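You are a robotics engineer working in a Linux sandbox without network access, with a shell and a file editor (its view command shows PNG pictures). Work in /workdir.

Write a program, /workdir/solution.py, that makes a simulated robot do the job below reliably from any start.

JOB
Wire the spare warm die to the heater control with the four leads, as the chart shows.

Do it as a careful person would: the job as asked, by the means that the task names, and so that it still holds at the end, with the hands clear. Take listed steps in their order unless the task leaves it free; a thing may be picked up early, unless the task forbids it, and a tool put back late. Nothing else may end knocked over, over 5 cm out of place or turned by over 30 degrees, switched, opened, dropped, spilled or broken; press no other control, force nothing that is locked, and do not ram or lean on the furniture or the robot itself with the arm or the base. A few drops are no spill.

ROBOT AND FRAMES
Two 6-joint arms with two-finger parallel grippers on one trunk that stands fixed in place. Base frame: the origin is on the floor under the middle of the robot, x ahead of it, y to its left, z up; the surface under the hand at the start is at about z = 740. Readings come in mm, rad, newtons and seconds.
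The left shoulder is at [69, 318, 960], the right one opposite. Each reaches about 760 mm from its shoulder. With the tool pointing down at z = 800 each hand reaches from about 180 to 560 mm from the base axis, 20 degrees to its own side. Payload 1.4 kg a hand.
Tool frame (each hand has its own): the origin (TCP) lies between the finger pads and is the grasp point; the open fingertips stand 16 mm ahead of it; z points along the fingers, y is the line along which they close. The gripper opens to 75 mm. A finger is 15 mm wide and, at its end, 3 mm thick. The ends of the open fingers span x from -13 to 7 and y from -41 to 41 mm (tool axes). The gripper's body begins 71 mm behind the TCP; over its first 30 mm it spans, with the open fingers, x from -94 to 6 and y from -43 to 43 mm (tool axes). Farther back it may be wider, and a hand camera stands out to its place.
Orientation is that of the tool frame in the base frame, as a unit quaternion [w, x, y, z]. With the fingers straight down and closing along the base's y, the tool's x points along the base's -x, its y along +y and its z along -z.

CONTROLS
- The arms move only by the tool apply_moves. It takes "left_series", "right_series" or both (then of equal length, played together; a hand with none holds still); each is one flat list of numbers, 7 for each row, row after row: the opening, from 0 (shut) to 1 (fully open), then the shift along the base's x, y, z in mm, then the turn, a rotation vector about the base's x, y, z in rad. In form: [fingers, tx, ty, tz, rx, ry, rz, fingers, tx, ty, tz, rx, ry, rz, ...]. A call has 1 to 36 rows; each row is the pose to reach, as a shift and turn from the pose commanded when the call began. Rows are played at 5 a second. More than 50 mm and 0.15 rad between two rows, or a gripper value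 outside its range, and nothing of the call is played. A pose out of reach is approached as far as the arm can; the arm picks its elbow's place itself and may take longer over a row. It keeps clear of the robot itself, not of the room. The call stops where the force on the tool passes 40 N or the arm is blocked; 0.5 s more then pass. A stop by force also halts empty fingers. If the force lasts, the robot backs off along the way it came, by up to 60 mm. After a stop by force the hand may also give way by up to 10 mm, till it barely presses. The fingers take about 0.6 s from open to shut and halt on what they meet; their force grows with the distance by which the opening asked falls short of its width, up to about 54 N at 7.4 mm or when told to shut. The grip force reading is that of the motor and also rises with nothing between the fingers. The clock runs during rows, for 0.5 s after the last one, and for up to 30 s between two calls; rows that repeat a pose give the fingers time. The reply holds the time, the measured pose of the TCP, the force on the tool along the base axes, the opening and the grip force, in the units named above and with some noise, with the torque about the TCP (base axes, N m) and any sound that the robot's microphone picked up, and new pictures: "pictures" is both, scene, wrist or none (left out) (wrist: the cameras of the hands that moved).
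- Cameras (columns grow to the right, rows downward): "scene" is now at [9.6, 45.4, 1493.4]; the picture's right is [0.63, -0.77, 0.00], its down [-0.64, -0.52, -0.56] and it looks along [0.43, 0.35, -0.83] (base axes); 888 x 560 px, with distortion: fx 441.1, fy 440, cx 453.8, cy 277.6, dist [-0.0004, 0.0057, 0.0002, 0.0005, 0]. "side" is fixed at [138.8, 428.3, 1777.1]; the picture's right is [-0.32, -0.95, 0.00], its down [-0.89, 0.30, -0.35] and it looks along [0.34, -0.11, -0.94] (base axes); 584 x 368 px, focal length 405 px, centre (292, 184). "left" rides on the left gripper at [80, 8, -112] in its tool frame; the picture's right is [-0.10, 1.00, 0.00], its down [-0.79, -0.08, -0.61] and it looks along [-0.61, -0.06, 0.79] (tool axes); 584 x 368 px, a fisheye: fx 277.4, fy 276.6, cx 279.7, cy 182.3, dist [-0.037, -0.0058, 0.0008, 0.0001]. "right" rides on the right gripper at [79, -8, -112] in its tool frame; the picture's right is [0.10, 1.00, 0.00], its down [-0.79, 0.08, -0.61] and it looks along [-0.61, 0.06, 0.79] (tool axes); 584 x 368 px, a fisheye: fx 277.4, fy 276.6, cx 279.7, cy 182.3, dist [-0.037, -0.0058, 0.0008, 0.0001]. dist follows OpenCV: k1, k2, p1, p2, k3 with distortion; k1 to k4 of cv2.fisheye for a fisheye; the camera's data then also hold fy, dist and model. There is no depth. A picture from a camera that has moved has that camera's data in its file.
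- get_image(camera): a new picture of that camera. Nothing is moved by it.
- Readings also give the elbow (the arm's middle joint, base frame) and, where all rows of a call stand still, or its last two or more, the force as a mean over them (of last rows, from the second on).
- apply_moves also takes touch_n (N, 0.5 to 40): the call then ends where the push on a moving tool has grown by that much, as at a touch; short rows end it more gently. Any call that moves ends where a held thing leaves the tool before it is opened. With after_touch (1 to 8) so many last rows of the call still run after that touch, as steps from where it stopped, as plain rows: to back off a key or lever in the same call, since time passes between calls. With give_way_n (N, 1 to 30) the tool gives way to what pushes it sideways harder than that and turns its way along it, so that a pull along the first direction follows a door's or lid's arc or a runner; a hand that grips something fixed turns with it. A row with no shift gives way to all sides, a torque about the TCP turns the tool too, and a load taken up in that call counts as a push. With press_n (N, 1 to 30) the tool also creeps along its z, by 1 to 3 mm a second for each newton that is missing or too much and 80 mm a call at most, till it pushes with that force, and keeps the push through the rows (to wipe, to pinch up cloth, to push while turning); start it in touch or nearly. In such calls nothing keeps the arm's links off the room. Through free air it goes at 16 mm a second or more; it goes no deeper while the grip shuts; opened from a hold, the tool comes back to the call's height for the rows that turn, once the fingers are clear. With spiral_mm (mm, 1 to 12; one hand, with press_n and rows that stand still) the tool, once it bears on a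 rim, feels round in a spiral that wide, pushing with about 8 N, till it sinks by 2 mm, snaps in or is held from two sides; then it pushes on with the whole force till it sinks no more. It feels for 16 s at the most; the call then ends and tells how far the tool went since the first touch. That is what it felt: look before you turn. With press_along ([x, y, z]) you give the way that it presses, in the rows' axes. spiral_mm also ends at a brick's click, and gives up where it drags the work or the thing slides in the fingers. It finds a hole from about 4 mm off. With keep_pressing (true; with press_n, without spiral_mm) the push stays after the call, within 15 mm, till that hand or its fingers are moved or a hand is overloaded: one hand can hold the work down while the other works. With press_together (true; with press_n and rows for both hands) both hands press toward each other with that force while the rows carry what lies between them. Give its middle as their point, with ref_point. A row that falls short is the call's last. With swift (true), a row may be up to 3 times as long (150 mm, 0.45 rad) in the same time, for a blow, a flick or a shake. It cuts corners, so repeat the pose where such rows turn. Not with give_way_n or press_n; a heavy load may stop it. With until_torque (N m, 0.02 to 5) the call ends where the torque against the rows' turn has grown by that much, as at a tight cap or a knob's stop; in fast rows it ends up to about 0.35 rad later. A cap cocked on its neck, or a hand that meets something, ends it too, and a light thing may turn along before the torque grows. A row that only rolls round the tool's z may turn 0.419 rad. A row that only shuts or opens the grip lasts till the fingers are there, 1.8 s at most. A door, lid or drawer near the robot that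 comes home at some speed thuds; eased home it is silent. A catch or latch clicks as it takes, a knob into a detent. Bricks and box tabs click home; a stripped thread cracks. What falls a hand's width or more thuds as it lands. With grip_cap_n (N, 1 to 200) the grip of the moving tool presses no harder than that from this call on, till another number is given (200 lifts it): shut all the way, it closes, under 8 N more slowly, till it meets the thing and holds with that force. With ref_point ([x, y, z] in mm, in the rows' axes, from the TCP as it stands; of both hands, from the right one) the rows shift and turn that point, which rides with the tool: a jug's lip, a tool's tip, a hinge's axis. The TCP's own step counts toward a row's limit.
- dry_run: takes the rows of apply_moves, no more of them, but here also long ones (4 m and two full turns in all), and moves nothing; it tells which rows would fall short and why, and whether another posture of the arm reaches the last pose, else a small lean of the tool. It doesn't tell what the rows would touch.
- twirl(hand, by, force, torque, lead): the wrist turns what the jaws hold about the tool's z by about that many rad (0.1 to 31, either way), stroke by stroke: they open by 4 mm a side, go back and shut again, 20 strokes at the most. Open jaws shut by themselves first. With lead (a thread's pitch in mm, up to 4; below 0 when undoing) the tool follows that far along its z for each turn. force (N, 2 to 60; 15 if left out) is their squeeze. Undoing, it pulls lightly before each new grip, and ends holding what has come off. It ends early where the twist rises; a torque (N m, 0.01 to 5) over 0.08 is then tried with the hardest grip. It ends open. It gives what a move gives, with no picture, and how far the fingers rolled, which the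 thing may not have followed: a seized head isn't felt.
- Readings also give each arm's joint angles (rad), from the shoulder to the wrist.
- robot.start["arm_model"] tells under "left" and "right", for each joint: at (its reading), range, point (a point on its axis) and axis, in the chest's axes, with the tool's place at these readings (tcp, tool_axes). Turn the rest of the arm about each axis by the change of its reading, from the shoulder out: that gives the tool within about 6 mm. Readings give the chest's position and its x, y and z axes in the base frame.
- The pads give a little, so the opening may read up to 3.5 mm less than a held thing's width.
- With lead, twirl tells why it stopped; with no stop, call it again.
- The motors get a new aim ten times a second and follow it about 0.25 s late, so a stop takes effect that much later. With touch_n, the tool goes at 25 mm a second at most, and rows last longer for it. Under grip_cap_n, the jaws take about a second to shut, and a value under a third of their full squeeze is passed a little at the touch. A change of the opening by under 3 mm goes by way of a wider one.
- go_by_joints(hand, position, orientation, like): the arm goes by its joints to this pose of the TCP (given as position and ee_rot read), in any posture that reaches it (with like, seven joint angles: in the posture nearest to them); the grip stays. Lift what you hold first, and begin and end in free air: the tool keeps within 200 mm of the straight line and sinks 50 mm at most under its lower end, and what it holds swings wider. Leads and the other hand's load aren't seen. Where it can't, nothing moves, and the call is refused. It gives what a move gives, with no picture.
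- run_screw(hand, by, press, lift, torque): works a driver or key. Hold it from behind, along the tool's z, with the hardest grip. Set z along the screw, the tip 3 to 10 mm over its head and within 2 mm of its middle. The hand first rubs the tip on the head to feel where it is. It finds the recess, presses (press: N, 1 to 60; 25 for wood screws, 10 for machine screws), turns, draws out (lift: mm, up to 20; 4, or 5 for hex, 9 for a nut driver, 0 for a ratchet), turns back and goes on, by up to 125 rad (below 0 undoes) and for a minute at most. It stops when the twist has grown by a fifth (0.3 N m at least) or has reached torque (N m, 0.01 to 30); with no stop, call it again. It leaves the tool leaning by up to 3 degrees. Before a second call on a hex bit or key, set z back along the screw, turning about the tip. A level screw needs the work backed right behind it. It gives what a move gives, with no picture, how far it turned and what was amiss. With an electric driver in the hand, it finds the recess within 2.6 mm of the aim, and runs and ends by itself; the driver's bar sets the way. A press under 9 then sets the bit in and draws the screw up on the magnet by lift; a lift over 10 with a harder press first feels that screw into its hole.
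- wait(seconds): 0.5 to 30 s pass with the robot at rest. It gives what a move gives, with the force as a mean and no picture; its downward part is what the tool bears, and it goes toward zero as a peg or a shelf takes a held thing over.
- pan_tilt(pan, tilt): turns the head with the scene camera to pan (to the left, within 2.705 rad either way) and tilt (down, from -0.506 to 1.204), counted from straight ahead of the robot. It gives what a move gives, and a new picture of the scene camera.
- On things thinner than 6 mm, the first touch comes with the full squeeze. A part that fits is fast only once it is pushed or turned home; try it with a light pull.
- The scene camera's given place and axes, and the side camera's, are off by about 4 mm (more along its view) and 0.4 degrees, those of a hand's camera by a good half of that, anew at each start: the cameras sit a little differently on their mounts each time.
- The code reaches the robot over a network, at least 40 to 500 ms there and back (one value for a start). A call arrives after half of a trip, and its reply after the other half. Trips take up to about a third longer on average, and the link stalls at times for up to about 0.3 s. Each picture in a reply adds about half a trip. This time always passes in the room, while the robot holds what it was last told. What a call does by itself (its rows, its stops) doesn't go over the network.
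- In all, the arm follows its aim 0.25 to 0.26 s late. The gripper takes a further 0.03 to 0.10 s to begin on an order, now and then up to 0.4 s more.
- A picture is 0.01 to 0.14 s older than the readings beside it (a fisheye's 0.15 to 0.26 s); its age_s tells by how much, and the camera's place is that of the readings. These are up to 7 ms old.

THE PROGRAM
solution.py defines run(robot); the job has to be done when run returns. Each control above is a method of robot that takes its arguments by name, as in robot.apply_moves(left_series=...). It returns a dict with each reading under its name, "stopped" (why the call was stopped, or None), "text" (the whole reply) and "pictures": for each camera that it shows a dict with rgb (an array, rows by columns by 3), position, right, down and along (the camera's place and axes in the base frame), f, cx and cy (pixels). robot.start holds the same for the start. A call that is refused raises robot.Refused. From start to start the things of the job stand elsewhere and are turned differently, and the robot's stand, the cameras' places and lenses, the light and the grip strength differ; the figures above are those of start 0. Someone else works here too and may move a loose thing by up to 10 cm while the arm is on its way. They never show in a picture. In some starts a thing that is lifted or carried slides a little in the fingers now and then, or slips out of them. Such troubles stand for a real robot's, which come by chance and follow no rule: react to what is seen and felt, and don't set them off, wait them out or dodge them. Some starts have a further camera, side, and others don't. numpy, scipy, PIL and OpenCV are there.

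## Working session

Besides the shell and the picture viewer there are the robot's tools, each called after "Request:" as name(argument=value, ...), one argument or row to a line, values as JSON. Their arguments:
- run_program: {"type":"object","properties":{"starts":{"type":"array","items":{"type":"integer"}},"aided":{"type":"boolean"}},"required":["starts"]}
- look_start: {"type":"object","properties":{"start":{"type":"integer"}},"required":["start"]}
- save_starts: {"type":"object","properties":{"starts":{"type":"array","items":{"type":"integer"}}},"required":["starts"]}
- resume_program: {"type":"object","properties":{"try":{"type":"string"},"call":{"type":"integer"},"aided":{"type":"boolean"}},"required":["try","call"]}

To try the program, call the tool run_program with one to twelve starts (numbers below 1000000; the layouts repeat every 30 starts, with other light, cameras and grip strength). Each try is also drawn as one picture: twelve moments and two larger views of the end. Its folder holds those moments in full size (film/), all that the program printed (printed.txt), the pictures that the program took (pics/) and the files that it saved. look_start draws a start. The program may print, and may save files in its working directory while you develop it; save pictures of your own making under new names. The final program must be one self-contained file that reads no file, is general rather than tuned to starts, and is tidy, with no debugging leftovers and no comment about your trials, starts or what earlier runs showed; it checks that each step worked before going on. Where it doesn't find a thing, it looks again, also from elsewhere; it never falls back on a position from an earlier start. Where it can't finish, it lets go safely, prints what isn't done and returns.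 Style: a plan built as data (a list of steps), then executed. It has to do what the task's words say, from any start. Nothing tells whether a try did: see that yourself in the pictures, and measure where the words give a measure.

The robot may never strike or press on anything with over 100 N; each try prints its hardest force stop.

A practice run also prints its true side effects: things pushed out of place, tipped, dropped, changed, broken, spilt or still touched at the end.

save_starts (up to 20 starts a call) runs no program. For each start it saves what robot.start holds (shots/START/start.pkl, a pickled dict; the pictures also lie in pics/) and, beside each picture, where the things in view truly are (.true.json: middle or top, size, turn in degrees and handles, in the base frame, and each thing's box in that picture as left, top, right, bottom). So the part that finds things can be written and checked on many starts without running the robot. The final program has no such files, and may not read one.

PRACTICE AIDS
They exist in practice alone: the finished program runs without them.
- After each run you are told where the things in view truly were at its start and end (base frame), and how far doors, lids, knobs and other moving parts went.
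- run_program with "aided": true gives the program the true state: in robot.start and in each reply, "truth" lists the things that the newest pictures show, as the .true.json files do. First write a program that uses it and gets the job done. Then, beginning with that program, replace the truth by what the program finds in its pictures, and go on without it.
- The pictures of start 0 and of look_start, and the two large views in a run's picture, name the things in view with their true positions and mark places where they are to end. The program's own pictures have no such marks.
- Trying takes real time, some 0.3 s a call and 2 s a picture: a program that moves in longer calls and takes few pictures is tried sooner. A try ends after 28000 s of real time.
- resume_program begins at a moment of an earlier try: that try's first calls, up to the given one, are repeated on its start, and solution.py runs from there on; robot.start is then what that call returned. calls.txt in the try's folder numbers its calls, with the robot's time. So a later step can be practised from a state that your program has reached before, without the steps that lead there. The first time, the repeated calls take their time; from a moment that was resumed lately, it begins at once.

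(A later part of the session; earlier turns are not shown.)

```bash
cd /workdir; cat src/g_cell.py
```

```text
# ---------------------------------------------------------------- planning

ROBOT_BOXES = [((-200, -415, 700), (152, 415, 868)), ((15, 255, 850), (105, 345, 1080)), ((15, -345, 850), (105, -255, 1080))]
# The hand's pitch, and how far a plug's middle lies ahead of the TCP, so that the hand stays above the boxes while the plug goes home.
HOLDS = [(37 * DEG, 10.0), (30 * DEG, 16.0)]
PLUG_OPENING, CABLE_OPENING = 25.0, 15.0
STIFF_LENGTH = 85.0  # so much of a lead follows the fingers like a rod
NO_LOAD = np.zeros((0, 3))


def held_pose(hold):
    """A plug that is held in this way, in the tool's frame."""
    return inverse(tool_pose((-hold[1], 0, 12), 0, hold[0]))


class Approach:
    """A way into a socket: the hold, the roll about the pin, and how far before the front the pin's tip is aimed.

    Where the robot's body is near, the plug comes in swung aside about its tip, and straightens as it enters.
    """

    def __init__(self, colour, socket, hold, roll, spare, swing):
        self.socket, self.hold, self.roll, self.swing = socket, hold, roll, swing
        self.pin, self.standoff, self.tip = PIN[colour], PIN[colour] + spare, X * (BODY[0] + PIN[colour])

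    def plug(self, rig, gap):
        """The plug's pose while its body stands this far from the front."""
        swung = about(Z, self.swing * ramp(gap, self.pin - 8, self.pin))
        return socket_pose(rig, self.socket, gap) @ pose(self.tip, swung) @ pose(-self.tip, about(X, self.roll))


def lying(place, yaw, radius):
    return flat_pose(place.real, place.imag, BENCH + radius, yaw)


class Grip:
    """A way to take a plug, or the cable, from the bench.

    The hand leans along the target's x, or against it, and is rolled about that line. It may stand askew: the fingers square a plug up.
    """

    def __init__(self, colour, target, on_plug=True, hold=HOLDS[0], roll=0.0, skew=0.0, backward=False):
        self.colour, self.target, self.on_plug, self.hold, self.roll, self.backward = colour, target, on_plug, hold, roll, backward
        self.opening, self.radius = (PLUG_OPENING + 22 * abs(skew), BODY[2]) if on_plug else (CABLE_OPENING, CABLE_RADIUS)
        self.skin = hand_points(round(self.opening))
        self.effort = 1.2 * abs(roll) + 6 * roll ** 2 * (not on_plug) + 0.4 * abs(skew) + 1.2 * skew ** 2
        self.yaw = skew + np.pi * backward
        tool, up = tool_pose(-hold[1] * X, 0, hold[0], roll), about(X, roll) @ Z
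        lowest = carry(tool, self.skin[:4])[:, 2].min()
        self.offset = flat_pose(0, 0, 0, self.yaw) @ shifted(tool, -up * (self.radius + lowest) / up[2])

    def tool(self, lift=0.0):
        """The hand's pose with the fingertips this far above the bench."""
        return shifted(self.target @ self.offset, Z * lift)

    def moved(self, place, yaw):
        """The same hold, upright, with the target at another place on the bench."""
        return Grip(self.colour, lying(place, yaw, self.radius), self.on_plug, self.hold, backward=self.backward)


def plugging_grips(colour, target, hold):
    """The grips from which a plug can go straight into a socket."""
    return [Grip(colour, target, True, hold, roll * DEG, skew * DEG) for roll in (0, -13, 13) for skew in (0, -12, 12, -24, 24, -35, 35)]


def moving_grips(colour, target, on_plug, backward):
    """The grips by which a plug or the cable can be laid elsewhere."""
    rolls, skews = ((0, -12, 12, -23, 23), (0, -25, 25)) if on_plug else ((0, -8, 8, -15, 15, -23, 23), (0,))
    return [Grip(colour, target, on_plug, (pitch * DEG, (0.27 if on_plug else 0.2) * pitch), roll * DEG, skew * DEG, backward)
            for pitch in (15, 0, 35) for roll in rolls for skew in skews if abs(roll) < 20 or pitch < 20]


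def length_of(path):
    return np.abs(np.diff(path)).sum()


def drag(path, places):
    """Where the far end of a long piece of lead gets to, and its heading, when the near end is pulled to places."""
    run = np.r_[0, np.cumsum(np.abs(np.diff(path)))]
    nodes = np.interp(np.linspace(0, run[-1], int(run[-1] / 50) + 2), run, path)
    points = np.tile(nodes[:, None], len(places))
    for share in np.linspace(0, 1, 13)[1:]:
        points[0] = nodes[0] + share * (places - nodes[0])
        for k, link in enumerate(np.abs(np.diff(nodes))):
            way = points[k + 1] - points[k]
            points[k + 1] = points[k] + way * link / np.maximum(np.abs(way), link)
    return points[-1], np.angle(points[-1] - points[-2])


def swing(path, places, turns):
    """The same for a stiff piece that is also turned."""
    return places + (path[-1] - path[0]) * np.exp(1j * turns), np.angle(path[-1] - path[-2]) + turns


def foresee(path, places, turns):
    """The same for any piece once it is let go, with the doubt (0 to 1) of it. The cable behind a stiff piece springs it partly back."""
    along = np.angle(path[-1] - path[0])
    if length_of(path) > STIFF_LENGTH:
        ends, headings = drag(path, places)
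        return ends, headings, ramp(np.abs(ends - path[-1]), 0, 25)
    behind, _ = drag(path[0] - np.exp(1j * along) * np.array([0, 90]), places)
    tension = wrap(np.angle(places - behind) - along - turns)
    return *swing(path, places, turns + 0.45 * tension), np.minimum(length_of(path) / 200 + np.abs(tension) / 4, 1)


class Planner:
    """What is known of the bench, and the choice of grips and routes."""

    FIELD = np.arange(-400, 301, 20.0), np.arange(-640, 641, 32.0), np.arange(0, 360, 15) * DEG  # plug poses in the rig's frame

    def __init__(self, arm, rig, wiring):
        self.arm, self.rig, self.wiring = arm, rig, wiring
        self.leads, self.approaches, self.seated, self.tried = {}, {}, set(), []
        self.daring = np.inf  # how much hindrance is put up with

    def local(self, places):
        return (places - spot(self.rig[:3, 3])) * np.exp(-1j * yaw_of(self.rig))

    def open_bench(self, local):
        """Which places in the rig's frame lie before the boxes and in plain view."""
        ahead = (local * np.exp(1j * yaw_of(self.rig))).real + self.rig[0, 3]
        return (local.real > BENCH_EDGE + 30) & (local.real < -60) & (np.abs(local.imag) < 450) & (ahead > 225)

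    def rig_clearance(self, tool, points):
        """The least distance of points of the tool from the rig, its plugs and the chart."""
        return box_distance(carry(inverse(self.rig) @ tool, points), RIG_BOXES + [CHART_BOX] + plug_boxes(self.seated)).min(axis=-1)

    def body_clearance(self, tool, points):
        """The same for the robot's body."""
        return box_distance(carry(self.arm.order(tool), points), ROBOT_BOXES).min(axis=-1)

    def clearance(self, tool, points):
        return np.minimum(self.rig_clearance(tool, points), self.body_clearance(tool, points) - 3)

    def room(self, tool):
        return joint_room(self.arm.read_joints(tool))

    # ------------------------------------------------------------ routes

    def danger(self, route, points, margin):
        """By how much a route falls short of the room that the hand and the joints should have."""
        lacks = np.maximum([14 - self.rig_clearance(route, points), margin - self.body_clearance(route, points), 300 * (0.04 - self.room(route))], 0)
        return (lacks.max(axis=1) + lacks.mean(axis=1)).sum()

    def raised(self, tool, level, points, margin):
        """The best pose at a level above the tool's, and the cost of the way there."""
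        rise = Z * max(0, level - tool[2, 3])
        ways = [shifted(tool, np.linspace(0, rise + aside, 5)) for aside in (0, -35 * self.rig[:3, 0], 40 * X)]
        costs = [self.danger(way, points, margin) / 2 + 2 * (way is not ways[0]) for way in ways]
        return ways[np.argmin(costs)][-1], min(costs)

    def route(self, goal, points, height, margin):
        """A way from the hand's pose up, across and down to goal: low, direct, and clear of the rig and the robot's body."""
        arm, best = self.arm, (np.inf, None)
        for lift in (0, 30, 70, 120, 180):
            (first, up), (last, down) = (self.raised(end, BENCH + height + lift, points, margin) for end in (arm.tool, goal))
            swept = arm.sweep(first, last)
            straight = pose(np.linspace(first[:3, 3], last[:3, 3], len(swept)), swept[:, :3, :3])
            for bulge, route in itertools.product((0, 0.15, -0.15, 0.35, -0.35), (straight, swept)):
                cost = up + down + lift / 15 + 25 * abs(bulge)
                if cost < best[0]:
                    route = shifted(route, (route[:, :3, 3] - arm.shoulder) * np.outer(np.sin(np.linspace(0, np.pi, len(route))), (bulge, bulge, 0)))
                    cost += self.danger(route, points, margin) + max(0, BENCH + height - 20 - route[:, 2, 3].min())
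                    best = min(best, (cost, route), key=lambda option: option[0])
        debug("route risk", round(best[0], 1)) if best[0] > 12 else 0  #D
        return np.r_[best[1], [goal]]

    def looking_poses(self, count):
        """Easy poses, as unlike each other as may be, from which the hand's camera sees the sockets."""
        stands = np.array(list(itertools.product((-120, -80, -170), (-60, 20, -140, 100, -220), (120, 80), (0, 35, -35, 70, -70), (35, 15), (0, 20, -20))))
        tools = tool_pose(stands[:, :3], *stands[:, 3:].T * DEG)
        rays = np.array([(0, y, SOCKET_HEIGHT) for y in SOCKETS.values()]) - carry(tools, [CAMERA_PLACE])
        ranges = np.linalg.norm(rays, axis=-1)
        seen = (rays @ tools[:, :3, :3] @ CAMERA_AXIS > 0.75 * ranges) & (rays[..., 0] > 0.55 * ranges) & (ranges < 330)
        tools = self.rig @ tools[seen.sum(axis=1) >= 3]
        tools = tools[(self.room(tools) > 0.15) & (self.clearance(tools, hand_points(20)) > 30)]
        joints, chosen = self.arm.joints(tools) * (1.5, 1.5, 1.5, 1, 1, 0.5), [0]
        while len(chosen) < min(count, len(tools)):
            chosen.append(np.linalg.norm(joints[:, None] - joints[chosen], axis=2).min(axis=1).argmax())
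        return tools[chosen[:1] + sorted(chosen[1:], key=lambda index: joints[index, 0] - 3 * joints[index, 5])]

    def best_approach(self, colour, socket):
        """The way of holding a plug that leaves the hand most room, from before the socket to home."""
        best = np.inf, None
        for hold, roll, spare, swing in itertools.product(HOLDS, np.arange(-30, 31, 5) * DEG, (12, 8), np.array([0, 3, 6]) * DEG):
            cost = abs(roll) + 0.4 * (hold != HOLDS[0]) + (12 - spare) / 20 + 6 * swing
            if cost < best[0]:
                approach = Approach(colour, socket, hold, roll, spare, swing)
                tools = np.array([approach.plug(self.rig, gap) for gap in (approach.standoff, approach.pin, 0)]) @ inverse(held_pose(hold))
                cost += (max(0, 0.3 - self.room(tools).min()) * 6 + max(0, 10 - self.body_clearance(tools, hand_points(14)).min()) / 6
                         + max(0, 3 - self.rig_clearance(tools[-1], hand_points(14, 12))) / 2)
                best = min(best, (cost, approach), key=lambda option: option[0])
        debug("approach", socket, round(best[0], 2), best[1].hold[1], round(best[1].roll / DEG), best[1].standoff, round(best[1].swing / DEG))  #D
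        return best[1]

    # ------------------------------------------------------------ grips

    def strain(self, grip):
        """What speaks against a grip at each of its targets: zero where it is easy, infinite where it cannot be done."""
        tools = grip.tool().reshape(-1, 4, 4)
        room, free = self.room(tools), np.zeros(len(tools))
        within = room > 0.08
        if within.any():
            room[within] = np.minimum(room[within], self.room(shifted(tools[within], 45 * Z)))
            free[within] = self.clearance(tools[within], grip.skin)
        return np.where((room > 0.08) & (free > 8), grip.effort + ramp(room, 0.25, 0.08) / 2 + ramp(free, 20, 8), np.inf)

    def hindrance(self, grip, with_pin=False):
        """What speaks against a grip because other cable lies where the fingers come down, or on the pin; and earlier tries there."""
        place, least = spot(grip.target[:3, 3]), 50.0
        for colour, lead in self.leads.items():
            near = (lead.outline - place) * np.exp(-1j * yaw_of(grip.target))
            foreign = (colour != grip.colour) | (np.abs(near.imag) > 7 + 0.5 * np.abs(near.real))
            zones = [(near * np.exp(-1j * grip.yaw), 13, grip.opening / 2 + 3)]
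            zones += [(near - BODY[0] - PIN[grip.colour] / 2, PIN[grip.colour] / 2 + 3, 3)] * with_pin
            for places, length, width in zones:
                gaps = np.maximum(np.abs(places.real) - length, np.abs(places.imag) - width) - lead.radii
                least = gaps[foreign].min(initial=least)
        tries = sum(colour == grip.colour and on_plug == grip.on_plug and abs(before - place) < 15 for colour, on_plug, before in self.tried)
        hindrance = np.interp(least, (-8, -2, 0, 6), (5, 2.5, 0.8, 0)) + 1.2 * tries
        return hindrance if hindrance < self.daring else np.inf

    def plug_move(self, colour):
        """The best grip from which a loose plug can go straight into a socket, and that socket; None if there is none."""
        lead, best = self.leads[colour], (2.2, None)
        for plug in lead.plugs:
            to_left = (self.local(spot(plug[:3, 3])) - self.local(lead.outline.mean())).imag
            socket = max(set(self.wiring[colour]) - self.seated, key=lambda name: SOCKETS[name] * to_left)
            for grip in plugging_grips(colour, plug, self.approaches[socket].hold):
                cost = self.strain(grip)[0] + self.hindrance(grip, True)
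                if cost < best[0]:
                    best = cost, (grip, socket)
                    grip.info = round(cost, 2), round(self.hindrance(grip, True), 2)  #D
        return best[1]

    # ------------------------------------------------------------ laying a lead elsewhere

    def work_left(self):
        """For each pose of a plug on the bench, about how many moves it needs before it can be plugged in."""
        x, y, yaw = np.meshgrid(*self.FIELD, indexing="ij")
        open_bench = self.open_bench(x + 1j * y)
        plugs, work = self.rig @ flat_pose(x[open_bench], y[open_bench], BODY[2], yaw[open_bench]), np.full(x.shape, np.inf)
        direct = [self.strain(grip) for grip in plugging_grips(None, plugs, HOLDS[0])]
        movable = [self.strain(grip) for backward in (False, True) for grip in moving_grips(None, plugs, True, backward) if grip.effort < 0.3]
        work[open_bench] = np.minimum(0.6 * np.min(direct, axis=0), 1.2 + 0.4 * np.min(movable, axis=0))
        way = ndimage.distance_transform_edt(np.tile(work > 0.5, 3), sampling=(20, 32, 15))
        return np.tile(np.minimum(work, 2) + 0.4 * (wrap(yaw) / np.pi) ** 2, 3) + way / 200

    def outlooks(self):
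        """The same where the plug's pose is foreseen well, and where only roughly."""
        return [ndimage.gaussian_filter(self.work_left, spread, mode="nearest") for spread in ((0.6, 0.4, 1), (1.4, 0.9, 3))]

    def outlook(self, colour, places, yaws, doubt=0.0):
        """What speaks against a plug coming to lie at these poses; with full doubt they are only roughly foreseen."""
        (xs, ys, turns), local = self.FIELD, self.local(places)
        cells = [(local.real - xs[0]) / 20, (local.imag - ys[0]) / 32, len(turns) * (1 + (yaws - yaw_of(self.rig)) / (2 * np.pi) % 1)]
        sure, rough = (ndimage.map_coordinates(field, cells, order=1, mode="nearest") for field in self.outlooks)
        others = np.concatenate([lead.outline for name, lead in self.leads.items() if name != colour] + [[np.inf]])
        crowded = np.mean([ramp(np.abs((places + ahead * np.exp(1j * yaws))[:, None] - others).min(axis=1), 42, 14) for ahead in (-5, 20)], axis=0)
        return (1 - doubt) * (sure + 0.8 * crowded) + doubt * (rough + 0.4 * crowded + 0.25)

    def anchors(self, colour):
        """Where the cable leaves the seated plugs of a lead."""
        return [spot(carry(socket_pose(self.rig, name), -X * (BODY[0] + BOOT))) for name in self.wiring[colour] if name in self.seated]

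    def destinations(self, colour, slack, turns):
        """Places in front of the boxes to which a point of a lead can be taken, slack being its way to a seated end; each with each turn."""
        places = spot(carry(self.rig, [(x, y, 0) for x in range(-250, -60, 20) for y in range(-420, 421, 30) if self.open_bench(np.array(x + 1j * y))]))
        for anchor in self.anchors(colour):
            places = places[np.abs(places - anchor) < slack]
        return (axis.ravel() for axis in np.meshgrid(places, turns))

    def plug_rest(self, grip, held_at):
        """A grip that lays a held plug down where it is easy to take again."""
        places, turns = self.destinations(grip.colour, CABLE_LENGTH - 80, np.arange(-90, 91, 15) * DEG)
        yaws = yaw_of(held_at) + turns
        best = np.argmin(self.outlook(grip.colour, places, yaws) + np.abs(places - spot(held_at[:3, 3])) / 500 + np.abs(turns) / 4
                         + self.strain(grip.moved(places, yaws)))
        return grip.moved(places[best], yaws[best])

    def loose_ends(self, colour):
        """For each loose end, the path to its plug from each point of the cable. The place of an unseen plug is guessed."""
        lead, ends = self.leads[colour], []
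        boots = [spot(carry(plug, -X * (BODY[0] + BOOT))) for plug in lead.plugs]
        for plug, boot in zip(lead.plugs, boots):
            ends.append([np.r_[path, spot(plug[:3, 3])] for path in lead.trace(boot)])
        known = boots + self.anchors(colour)
        while len(known) < 2 and len(lead.spots) > 1:
            origin = known[0] if known else max(lead.trace(lead.spots[0]), key=length_of)[0]
            longest = max(lead.trace(origin), key=lambda path: length_of(path) * (np.abs(np.diff(path[:-1])).max(initial=0) < 90))
            way = longest[0] - longest[min(3, len(longest) - 1)]
            missing = np.clip(CABLE_LENGTH - length_of(longest), 0, CABLE_LENGTH if boots or self.anchors(colour) else 60)
            beyond = longest[0] + (missing + BOOT + BODY[0]) * np.exp(1j * np.angle(way))
            ends.append([np.r_[path, beyond] for path in lead.trace(longest[0] + 0.1 * way)])
            known.append(longest[0])
        return ends

    def holds(self, colour):
        """The grips by which a lead may be moved, the best first: each with its cost and its paths to the loose ends."""
        lead, ends, found = self.leads[colour], self.loose_ends(colour), []
        if not len(lead.spots) or not ends:
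            return found
        on_cable = [(lying(place, along, CABLE_RADIUS), paths) for place, along, paths in zip(lead.spots, lead.cable[:, 2], zip(*ends))
                    if min(map(length_of, paths)) > BOOT + BODY[0] + 14 and all(abs(place - anchor) > 110 for anchor in self.anchors(colour))]
        on_plugs = []
        for own, plug in enumerate(lead.plugs):
            place, nearest = spot(plug[:3, 3]), np.argmin([length_of(path) for path in ends[own]])
            on_plugs.append((plug, [spot(carry(plug, [0 * X, X])) if end == own else np.r_[place, paths[nearest]] for end, paths in enumerate(ends)]))
        for (on_plug, targets), backward in itertools.product(((False, on_cable), (True, on_plugs)), (False, True)):
            if targets:
                styles = moving_grips(colour, np.array([target for target, _ in targets]), on_plug, backward)
                costs = np.array([self.strain(grip) + abs(grip.hold[0] - 15 * DEG) / 3 for grip in styles])
                for (target, paths), cost, style in zip(targets, costs.min(axis=0), costs.argmin(axis=0)):
                    grip = copy.copy(styles[style])
                    grip.target, path = target, min(paths, key=length_of)
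                    doubt = length_of(path) / 400 + np.abs(np.diff(path[:-1])).max(initial=9) / 100
                    found.append((cost + self.hindrance(grip) + doubt, grip, paths))
        return sorted((item for item in found if item[0] < np.inf), key=lambda item: item[0])

    def best_move(self, grip, paths):
        """Where to take a gripped lead so that its plugs come to lie well: the cost, and the grip there."""
        start, nearest = spot(grip.target[:3, 3]), min(map(length_of, paths))
        turns = np.arange(-120, 121, 15) * DEG if nearest < STIFF_LENGTH else np.arange(-45, 46, 15) * DEG
        places, turns = self.destinations(grip.colour, CABLE_LENGTH + BOOT + BODY[0] - nearest - 45, turns)
        if not len(places):
            return np.inf, None
        there = grip.moved(places, yaw_of(grip.target) + turns)
        change = self.arm.read_joints(there.tool()) - self.arm.read_joints(grip.tool())
        line = self.local(np.linspace(start, places, 20))
        costs = (self.strain(there) / 2 + np.abs(places - start) / 400 + np.abs(turns) / 5
                 + 3 * ((line.real > 0) & (np.abs(line.imag) < 255))[2:].any(axis=0))
        for colour, lead in self.leads.items():
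            crossings = self.leads[grip.colour].spots[np.abs(self.leads[grip.colour].spots[:, None] - lead.spots).min(axis=1, initial=99) < 12]
            if len(self.anchors(colour)) == 2 and len(crossings):
                span = sum(np.abs(places - anchor) for anchor in self.anchors(colour)) - np.abs(crossings - start).min()
                costs += 3 * ramp(span, CABLE_LENGTH - 30, CABLE_LENGTH + 40)
        costs[np.abs(change[:, 0] - change[:, 5] - turns) > np.pi / 2] = np.inf
        places, turns, costs = (values[costs < np.inf] for values in (places, turns, costs))
        if not len(places):
            return np.inf, None
        idle = 1
        expected = []  #D
        for path in paths:
            ends, headings, doubt = foresee(path, places, turns)
            stays = ramp(np.abs(ends - path[-1] + 30 * (np.exp(1j * headings) - np.exp(1j * np.angle(path[-1] - path[-2])))), 45, 15)
            costs += 2 * np.maximum(self.outlook(grip.colour, ends, headings, doubt), 1.5 * stays)
            idle = np.minimum(idle, stays)
            if length_of(path) > STIFF_LENGTH:
                costs += 1.5 * np.maximum(((places - start) * np.exp(-1j * np.angle(path[-1] - start))).real, 0) / length_of(path)
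            if length_of(path) < 220:
                costs += 2 * ramp(self.local(swing(path, places, turns)[0]).real, BENCH_EDGE + 45, BENCH_EDGE)
            expected.append((length_of(path), ends, headings))  #D
        costs += 2 * idle
        best = costs.argmin()
        there = grip.moved(places[best], yaw_of(grip.target) + turns[best])
        there.expected = [(ends[best], headings[best]) for _, ends, headings in sorted(expected, key=lambda item: item[0])]  #D
        return costs[best], there

    def relay(self, colour):
        """The grips, before and after, that best bring the loose ends of a lead to hand; None if there are none."""
        best, taken = (np.inf, None), []
        for cost, grip, paths in self.holds(colour):
            place, yaw = spot(grip.target[:3, 3]), yaw_of(grip.target) + grip.yaw
            if len(taken) < 20 and all(abs(place - other) > 25 or abs(wrap(yaw - heading)) > 2 for other, heading in taken):
                taken.append((place, yaw))
                more, there = self.best_move(grip, paths)
                if cost + more < best[0]:
                    best = cost + more, (grip, there)
                    grip.info = round(cost, 2), round(more, 2), [round(length_of(path)) for path in paths]  #D
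        return best[1]

    def next_move(self, colour):
        """A grip on a plug and its socket, or some grip and where to take it; None if nothing can be done."""
        ends = [paths[0][-1] for paths in self.loose_ends(colour) if paths]
        buried = len(ends) > 1 and self.local(np.array(ends)).real.max() > 40
        return buried and self.relay(colour) or self.plug_move(colour) or self.relay(colour)
```

```bash
cd /workdir; cat src/h_skills.py; cat dev/harness.py
```

```text
# ---------------------------------------------------------------- the work

# Poses in the rig's frame from which the hand looks for a lead: x, y, z, then yaw, pitch and roll in degrees.
SEARCH_STANDS = [(-150, 0, 200, 90, 0, 0), (-150, 0, 200, -90, 0, 0), (-130, 250, 200, 70, 0, 0), (-130, -200, 200, -70, 0, 0),
                 (20, 0, 220, 90, 0, 0), (20, 0, 220, -90, 0, 0)]
HEAD_TURNS = [(0, 0.95), (0.1, 1.1), (-0.25, 0.9), (0.3, 0.85), (-0.1, 0.7)]  # pan away from the boxes, and tilt
PIN_OFFSETS = [(0, 0), (0, 2.5), (0, -2.5), (2.5, 0), (-2.5, 0)]  # aside and up, for one try after another
HOME_GAP = 5.0
DARINGS = (1.6, 1.6, 3.2, 9, 9)  # for one round through the leads after another
MOST_MOVES = 60


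class Job:
    """The robot's skills. Each checks its result and raises Setback if it did not work."""

    def __init__(self, robot):
        self.robot = robot
        self.arms = [Arm(robot, side) for side in ("left", "right")]
        self.arm = self.rig = self.wiring = self.plan = self.holding = None
        self.unsure, self.fresh = set(), False
        self.floor = 1.0  # how much sooner than reckoned the fingertips meet the bench

    # ------------------------------------------------------------ moving

    @staticmethod
    def rest_pose(arm):
        return arm.tool_at(np.array([1.8 * np.sign(arm.shoulder[1]), 0.2, 1.45, 1.35, 0, 0]))

    def stand(self, x, y, z, *angles):
        """A looking pose; None if the hand cannot stand there."""
        tool = self.rig @ tool_pose((x, y, z), *np.multiply(angles, DEG))
        return tool if self.plan.room(tool) > 0.1 and self.plan.clearance(tool, hand_points(20)) > 30 else None

    def travel(self, goal, load=NO_LOAD, height=95.0, opening=None, look=False, tolerance=15.0, onward=()):
        """Move to goal, if the robot's own body allows the poses that are to follow it."""
        arm = self.arm
        points = np.r_[hand_points(round(max(arm.width, opening or 0))), load]
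        for margin in (20, 35, 55):
            route = self.plan.route(goal, points, height, margin)
            if arm.can_follow(np.array([*route, *onward])):
                break
            debug("route refused", margin)  #D
        else:
            if onward:
                raise Setback("the robot's own body is in the way")
        reply = arm.play(arm.order(route), opening, look=look)
        if not reply["stopped"] and np.linalg.norm(arm.tool[:3, 3] - goal[:3, 3]) > tolerance / 2:
            debug("   off", arm.tool[:3, 3] - goal[:3, 3])  #D
            reply = arm.play([arm.order(goal)], look=look)
        if reply["stopped"] or np.linalg.norm(arm.tool[:3, 3] - goal[:3, 3]) > tolerance:
            self.fresh = False
            raise Setback("the arm did not get where it was sent")
        return reply

    def clear_view(self):
        for arm in self.arms:
            raised = shifted(arm.tool, Z * max(0, BENCH + 250 - arm.tool[2, 3]))
            if arm.play(arm.order(arm.sweep(raised, self.rest_pose(arm))), opening=20)["stopped"]:
                raise Setback(f"the {arm.side} arm was stopped on its way aside")

    def park(self):
        if np.linalg.norm(self.arm.tool[:3, 3] - self.rest_pose(self.arm)[:3, 3]) > 50:
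            self.travel(self.rest_pose(self.arm), height=130, tolerance=50)

    # ------------------------------------------------------------ looking

    def head_view(self, pan, tilt):
        return View(self.robot.pan_tilt(pan=float(pan), tilt=float(tilt))["pictures"]["scene"])

    def bench_view(self, pan=0.0, tilt=0.95):
        return self.head_view(np.angle(spot(carry(self.rig, -60 * X))) + pan, tilt)

    def find_boxes(self):
        for pan, tilt in [(0.5, 0.95), (0, 0.95), (-0.5, 0.95), (0.9, 1.05), (0.3, 0.7)]:
            self.rig, match = find_rig(self.head_view(pan, tilt), 550 * np.array([np.cos(pan), np.sin(pan), 0]))
            if match > 0.5:
                debug("rig", self.rig[:2, 3], yaw_of(self.rig) / DEG, match)  #D
                self.arm = self.arms[int(self.rig[1, 3] < 0)]
                return
        raise Setback("the heater control and the die holder were not found")

    def read_wiring(self):
        for pan, tilt in HEAD_TURNS:
            self.wiring = read_chart(self.bench_view(pan, tilt))
            if self.wiring:
                debug("chart", pan, tilt, self.wiring)  #D
                self.plan = Planner(self.arm, self.rig, self.wiring)
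                return
        raise Setback("the chart could not be read")

    def calibrate(self):
        """Look at the fronts from several poses to learn the arm's errors."""
        arm = self.arm
        for tool in self.plan.looking_poses(11):
            view = arm.view(self.travel(tool, height=110, look=True))
            known = len(arm.sightings) > 2
            match = match_fronts(view, self.rig, arm.tool[:3, 3], (6, 2 * DEG) if known else (15, 4 * DEG), 16 if known else 36)
            debug("  calib", _local(self, tool), match and (len(match[1]), round(np.abs(view.project(match[1]) - match[2]).mean(), 1)))  #D
            if match:
                arm.learn(view, *match[1:])
        debug("errors", arm.errors[:6] / DEG, arm.errors[6:12], arm.errors[12:] / DEG)  #D
        if len(arm.sightings) < 4:
            raise Setback("the hand's camera did not find the sockets")
        self.plan.approaches = {socket: self.plan.best_approach(colour, socket) for colour in self.wiring for socket in self.wiring[colour]}

    def sight_fronts(self, reply):
        """The hand's picture, and the rig's frame as it shows there."""
        view = self.arm.view(reply)
        match = match_fronts(view, self.rig, self.arm.tool[:3, 3], (3, 0.15 * DEG), 10)
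        debug("NOFRONTS") if not match else 0  #D
        return view, view.pose @ inverse(match[0]) @ self.rig if match else self.rig

    def see_leads(self, view):
        self.plan.leads = find_leads(view, self.rig, {colour: self.filled(colour) for colour in self.wiring})

    def survey(self, pan=0.0, tilt=0.95):
        """Find the leads, and note the sockets that do not look as they should."""
        self.park()
        view = self.bench_view(pan, tilt)
        self.see_leads(view)
        self.fresh = True
        SPY.note("survey", (self.rig, self.arm.errors, set(self.plan.seated), list(self.plan.tried), self.wiring))  #D
        debug("survey", {colour: (len(lead.plugs), len(lead.cable)) for colour, lead in self.plan.leads.items()})  #D
        for colour, sockets in self.wiring.items():
            for socket in self.plan.seated.intersection(sockets):
                gap = find_gap(view, self.rig, socket, colour)
                if gap is None or gap > HOME_GAP + 2:
                    self.unsure.add(socket)

    def search(self, colour):
        """Look for a lead from other places, until something can be done with it."""
        for pan, tilt in HEAD_TURNS[1:3]:
            self.survey(pan, tilt)
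            move = self.plan.next_move(colour)
            if move:
                return move
        for stand in SEARCH_STANDS:
            tool = self.stand(*stand)
            if tool is not None:
                self.see_leads(self.arm.view(self.travel(tool, look=True)))
                move = self.plan.next_move(colour)
                if move:
                    return move
        return None

    def find_target(self, view, grip, reach):
        """Move the grip's target to where this picture shows it."""
        place, yaw, found = np.r_[grip.target[:2, 3], BENCH + grip.radius], yaw_of(grip.target), None
        if grip.on_plug:
            plug, score = search_plug(view, grip.colour, place, reach, yaw + np.arange(-30, 31, 10) * DEG)
            fits = [fit_plug(view, grip.colour, plug @ pose(abs(roll) * 4 * Z, about(X, roll)), np.r_[6, 3, 2.5, 4 * DEG, 1.5 * DEG, 6 * DEG])
                    for roll in (0, 0.5, -0.5)]
            debug("     fits", [round(fit[1], 2) for fit in fits])  #D
            plug, share = max(fits, key=lambda fit: fit[1] + 0.15 * (fit is fits[0]))
            debug("     plug seen", plug[:3, 3] - place, round(wrap(yaw_of(plug) - yaw) / DEG), round(score, 2), round(share, 2))  #D
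            if score > 0.55 and share > 0.4:
                found = flat_pose(*plug[:3, 3], yaw_of(plug))
        else:
            paint, points = bench_map(view, view.paint(grip.colour), CABLE_RADIUS, place, (reach + 12, reach + 12), 1, yaw)
            cable = cable_points(paint, points, 1, 3)
            if len(cable):
                x, y, along = cable[np.abs(spot(cable) - spot(place)).argmin()]
                debug("     cable seen", np.r_[x, y] - place[:2], round(wrap(2 * (along - yaw)) / 2 / DEG))  #D
                if np.cos(2 * (along - yaw)) > 0:
                    found = flat_pose(x, y, place[2], yaw + wrap(2 * (along - yaw)) / 2)
        if found is None:
            self.fresh = False
            raise Setback(f"the {grip.colour} lead is not where it was")
        grip.target[:] = found
        if self.plan.clearance(grip.tool(), grip.skin) < 3 or self.plan.room(grip.tool()) < 0.03:
            raise Setback(f"there is no room for the hand at the {grip.colour} lead")

    # ------------------------------------------------------------ picking up and laying down

    def shut(self, grip, look=False):
        arm = self.arm
        self.holding = grip
        reply = arm.play([arm.aim], opening=0, hold=4, touching=True, look=look)
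        debug("     shut", arm.width)  #D
        self.check_hold()
        return reply

    def check_hold(self):
        low, high = (11.5, 15.5 + 12 * abs(self.holding.roll)) if self.holding.on_plug else (1.2, 5.5)
        if not low < self.arm.width < high:
            raise Setback(f"the {self.holding.colour} lead is not properly in the fingers")

    def release(self):
        """Open the fingers and lift them away."""
        arm = self.arm
        arm.play([arm.aim], opening=max(PLUG_OPENING if self.holding.on_plug else CABLE_OPENING, arm.width + 8), hold=2, touching=True)
        self.holding, across = None, arm.tool[:3, 1]
        arm.play([arm.order(shifted(arm.tool, 32 * (Z - across * across[2])))], step=15)

    def take(self, grip, look=False):
        """Close the fingers on the grip's target. Gives the last reply."""
        arm = self.arm
        self.find_target(arm.view(self.travel(grip.tool(45), opening=grip.opening, look=True, onward=[grip.tool()])), grip, 20)
        self.find_target(arm.view(arm.play([arm.order(grip.tool(lift)) for lift in (35, 19)], step=15, look=True)), grip, 8)
        self.fresh = False
        arm.play([arm.order(grip.tool(17 if grip.on_plug else 9))], step=15)
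        arm.play([arm.order(grip.tool(self.floor + 3)), arm.order(grip.tool(self.floor), -Z * (2.5 + 6 * abs(grip.roll)))], step=8, touching=True)
        self.floor = (self.floor + np.clip(arm.loaded_tool[2, 3] - grip.tool()[2, 3] - 1, 0, 4)) / 2
        debug("     down", grip.target[:3, :3].T @ (arm.loaded_tool[:3, 3] - grip.tool()[:3, 3]))  #D
        return self.shut(grip, look)

    def lay(self, there):
        self.travel(there.tool(12), height=50, tolerance=40)
        self.check_hold()
        self.arm.play([self.arm.order(there.tool(self.floor + 2))], step=8, touching=True)
        self.release()

    def let_go(self):
        """Lay down whatever is in the fingers."""
        grip, arm = self.holding, self.arm
        if grip is None:
            return
        try:
            if grip.on_plug and not grip.backward and arm.width > 8 and arm.tool[2, 3] > BENCH + 35:
                self.lay(self.plan.plug_rest(grip, arm.tool @ held_pose(grip.hold)))
        except Setback as setback:
            print("Setback:", setback)
        if self.holding:
            low = shifted(arm.tool, Z * min(0, BENCH + 22 - arm.tool[2, 3]))
            if arm.width > 1 and self.plan.clearance(low, grip.skin) > 5:
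                arm.play([arm.order(low)], step=15, touching=True)
            self.release()

    # ------------------------------------------------------------ plugging in

    def refit(self, view, grip, held):
        """The plug's pose in the fingers, as this picture shows it."""
        guess, reaches = self.arm.tool @ held, (8, 5, 3, 2, 1.5)
        seen, share = fit_plug(view, grip.colour, guess, np.r_[1.5, 1, 3, [0.3 * DEG] * 3], reaches)
        tipped, _ = fit_plug(view, grip.colour, guess, np.r_[4, 1.5, 4, DEG, 6 * DEG, DEG], reaches)
        shift, _ = difference(inverse(self.arm.tool) @ seen, held_pose(grip.hold))
        tilt = turn_vector(inverse(guess) @ tipped)[1]
        debug("     refit", (inverse(guess) @ seen)[:3, 3], round(tilt / DEG, 1), round(share, 2))  #D
        if share < 0.35 or np.linalg.norm(shift) > 8 or not -9 * DEG < tilt < 5 * DEG:
            raise Setback(f"the {grip.colour} plug has slid in the fingers")
        return pose(carry(inverse(self.arm.tool), seen[:3, 3]), held[:3, :3])

    def push_home(self, approach, rig, held):
        """Push the held plug in, ever harder where it sticks, until it snaps; else draw it out. Gives "fast", "out" or "stuck"."""
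        arm, force, steer = self.arm, 0.0, np.zeros(3)

        def place():
            """Of the pin's tip, from where it belongs."""
            return carry(inverse(socket_pose(rig, approach.socket)) @ arm.loaded_tool @ held, approach.tip) - approach.tip

        def push(onward, newtons):
            before = place()[0]
            goal = approach.plug(shifted(rig, rig[:3, :3] @ steer), max(-before - onward, -3)) @ inverse(held)
            arm.play([arm.order(goal, rig[:3, 0] * newtons, carry(held, approach.tip))], step=9, touching=True)
            debug("      push", newtons, place(), steer[1:], true_plug(self.holding.colour, arm.tool[:3, 3]))  #D
            self.check_hold()
            return place()[0] - before

        arm.snapped = False
        for _ in range(40):
            depth = approach.pin + place()[0]
            if arm.snapped or force > (22 if depth > 5 else 16 if approach.pin < 15 else 8):
                break
            if depth < 8:
                steer[1:] = np.clip(steer[1:] - 0.6 * place()[1:], -7, 7)
            gain = push(4, force)
            force = max(0, force + (3 if gain < 1.5 else -2 if gain > 5 else 0))
        if arm.snapped:
            push(3, min(force + 2, 15))
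            push(-2, 0)
            return "fast"
        force, steer[1:] = 0.0, 0
        push(0, 0)
        for _ in range(25):
            if -place()[0] > approach.standoff - 3:
                return "out"
            force = force + 3 if push(-6, -force) > -1.5 else force / 2
            if force > 13:
                break
        push(2, 0)
        return "stuck"

    def plug_in(self, grip, socket):
        """Take a plug from the bench and seat it."""
        arm, colour, approach = self.arm, grip.colour, self.plan.approaches[socket]
        view, meant = arm.view(self.take(grip, look=True)), held_pose(grip.hold)
        guess = arm.tool @ pose(carry(inverse(arm.loaded_tool), grip.target[:3, 3]) * (1, 0, 1), meant[:3, :3])
        plug, share = fit_plug(view, colour, guess, np.r_[1.5, 2, 1.5, [0.3 * DEG] * 3])
        held = pose(carry(inverse(arm.tool), plug[:3, 3]), meant[:3, :3])
        debug("     held", (inverse(meant) @ held)[:3, 3], round(share, 2), "roll", round(approach.roll / DEG))  #D
        if share < 0.35 or np.linalg.norm(held[:3, 3] - meant[:3, 3]) > 8:
            raise Setback(f"the {colour} plug does not sit well in the fingers")
        load = carry(held, np.outer((-BODY[0] - BOOT, BODY[0], BODY[0] + PIN[colour]), X) - BODY[2] * Z)
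        reply = self.travel(approach.plug(self.rig, approach.standoff) @ inverse(held), load, height=75, look=True)
        for offset in PIN_OFFSETS:
            self.check_hold()
            view, rig = self.sight_fronts(reply)
            reply, held, rig = None, self.refit(view, grip, held), shifted(rig, rig[:3, 1:3] @ offset)
            for gap in ((approach.standoff + approach.pin + 3) / 2, approach.pin + 3):
                arm.play([arm.order(approach.plug(rig, gap) @ inverse(held))], step=15)
            self.unsure.add(socket)
            outcome = self.push_home(approach, rig, held)
            if outcome == "stuck":
                self.release()
                raise Setback(f"the {colour} plug sticks in {socket}")
            self.unsure.discard(socket)
            if outcome == "fast":
                self.plan.seated.add(socket)
                self.release()
                return
        raise Setback(f"the {colour} plug did not go into {socket}")

    def inspect(self, colour, socket):
        """Look at a doubtful socket from near, and push a plug home that is only partly in."""
        arm, approach = self.arm, self.plan.approaches[socket]
        was_seated, self.fresh = socket in self.plan.seated, False
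        self.plan.seated.discard(socket)
        held = held_pose(approach.hold)

        def hand(rig, gap, lift):
            return approach.plug(rig, gap) @ pose(Z * lift) @ inverse(held)

        view, rig = self.sight_fronts(self.travel(hand(self.rig, 5, 40), opening=PLUG_OPENING, look=True))
        gap = find_gap(view, rig, socket, colour)
        if gap is not None and not (was_seated and gap < HOME_GAP):
            for lift in (28, 18, 0):
                arm.play([arm.order(hand(rig, max(gap, 0), lift))], step=10)
            self.shut(Grip(colour, socket_pose(rig, socket, gap), hold=approach.hold))
            if self.push_home(approach, rig, held) == "out":
                gap = None
                self.let_go()
            else:
                self.release()
        self.unsure.discard(socket)
        if gap is not None:
            self.plan.seated.add(socket)

    def advance(self, colour):
        """Do the next thing that this lead needs. Tells whether anything could be done."""
        doubtful = sorted(self.unsure.intersection(self.wiring[colour]))
        if doubtful:
            self.inspect(colour, doubtful[0])
            return True
        move = self.plan.next_move(colour) or self.plan.daring == DARINGS[-1] and self.search(colour)
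        if not move:
            return False
        grip, goal = move
        describe(self, grip, goal)  #D
        self.plan.tried.append((colour, grip.on_plug, spot(grip.target[:3, 3])))
        if goal in SOCKETS:
            self.plug_in(grip, goal)
        else:
            self.take(grip)
            self.lay(goal)
        return True

    def filled(self, colour):
        return self.plan.seated.intersection(self.wiring[colour]) - self.unsure

    def connect(self, colour, daring):
        """Work on a lead until both its ends are seen to be seated."""
        self.plan.daring = daring
        for attempt in range(8, -1, -1):
            try:
                if not self.fresh:
                    self.survey()
                if len(self.filled(colour)) == 2:
                    return
                if not attempt or len(self.plan.tried) >= MOST_MOVES or not self.advance(colour):
                    break
            except Setback as setback:
                print("Setback:", setback)
                self.let_go()
        raise Setback("it is put off")




# ================= dev harness
import pickle as _pickle, time as _time, traceback as _tb
np.set_printoptions(precision=1, suppress=True, linewidth=170, legacy='1.25')
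_DBG = None
def debug(*a):
    if _DBG: _print(f'[{SPY.n}]', *a, file=_DBG, flush=True)
_print = print
def print(*a):
    debug('PRINT', *a); _LAST[:] = a
    if LOUD: _print(*a)
_LAST = []; LOUD = globals().get('LOUD', False); CAP = globals().get('CAP', 700)
class _Cap(BaseException): pass
def restore(robot, run, upto):
    f = open(f'/workdir/runs/{run}/log.pkl', 'rb'); st = None
    while True:
        try: n, t, d = _pickle.load(f)
        except EOFError: break
        if n > upto: break
        if t == 'survey': st = d
    job = Job(robot); job.rig, errors, seated, failures, job.wiring = st
    job.arm = job.arms[0]; job.arm.errors = errors; job.plan = Planner(job.arm, job.rig, job.wiring); job.plan.seated = seated; job.plan.tried = failures
    job.plan.approaches = {k: job.plan.best_approach(c, k) for c in job.wiring for k in job.wiring[c]}
    return job
def true_plug(colour, near):
    t = [t for t in SPY.truth or [] if t['name'] == colour + ' plug']
    if not t: return ''
    t = min(t, key=lambda t: np.linalg.norm(np.array(t['centre']) - near)); return t['centre'], t['tilt']
def _local(job, T): return np.r_[carry(inverse(job.rig), T[:3, 3])[:2], wrap(yaw_of(T) - yaw_of(job.rig)) / DEG].round()
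def describe(job, grip, goal):
    style = 'style', round(grip.hold[0] / DEG), round(grip.roll / DEG), round(grip.yaw / DEG)
    if goal in SOCKETS: debug('  PLUG', grip.colour, _local(job, grip.target), '->', goal, *style, grip.info)
    else: debug('  MOVEPLUG' if grip.on_plug else '  CABLE', grip.colour, _local(job, grip.target), '->', _local(job, goal.target), 'expect', *[_local(job, lying(*e, 0)) for e in goal.expected], *style, grip.info, 'plugs', [_local(job, p) for p in job.plan.leads[grip.colour].plugs])
class _Spy:
    def __init__(s, robot):
        s._r = robot; s.start = robot.start; s.Refused = robot.Refused; s.n = 0; s.truth = robot.start.get('truth'); s.t = 0
        s.f = open('log.pkl', 'wb'); s.note('start', robot.start)
    def note(s, tag, data):
        _pickle.dump((s.n, tag, data), s.f); s.f.flush()
    def __getattr__(s, name):
        def call(**kw):
            if s.n > CAP: raise _Cap()
            r = getattr(s._r, name)(**kw); s.n += 1; s.t = r.get('time_s', s.t)
            if r.get('truth'): s.truth = r['truth']
            s.note(name, (kw, r))
            if r.get('stopped'): debug('   !! stopped', r['stopped'])
            for line in r['text'].split('\n'):
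                if name != 'dry_run' and ('heard' in line or 'short' in line or 'left the' in line): debug('   ..', line[:200])
            return r
        return call
_run = run
def run(robot):
    global SPY, _DBG
    SPY = _Spy(robot); _DBG = open('debug.txt', 'w')
    try: _run(SPY)
    except _Cap: _LAST[:] = ['CAPPED']
    except Exception: debug(_tb.format_exc()); raise
    finally: _print(*_LAST * (not LOUD), 'calls', SPY.n, 'cpu %.0f' % _time.process_time())
```

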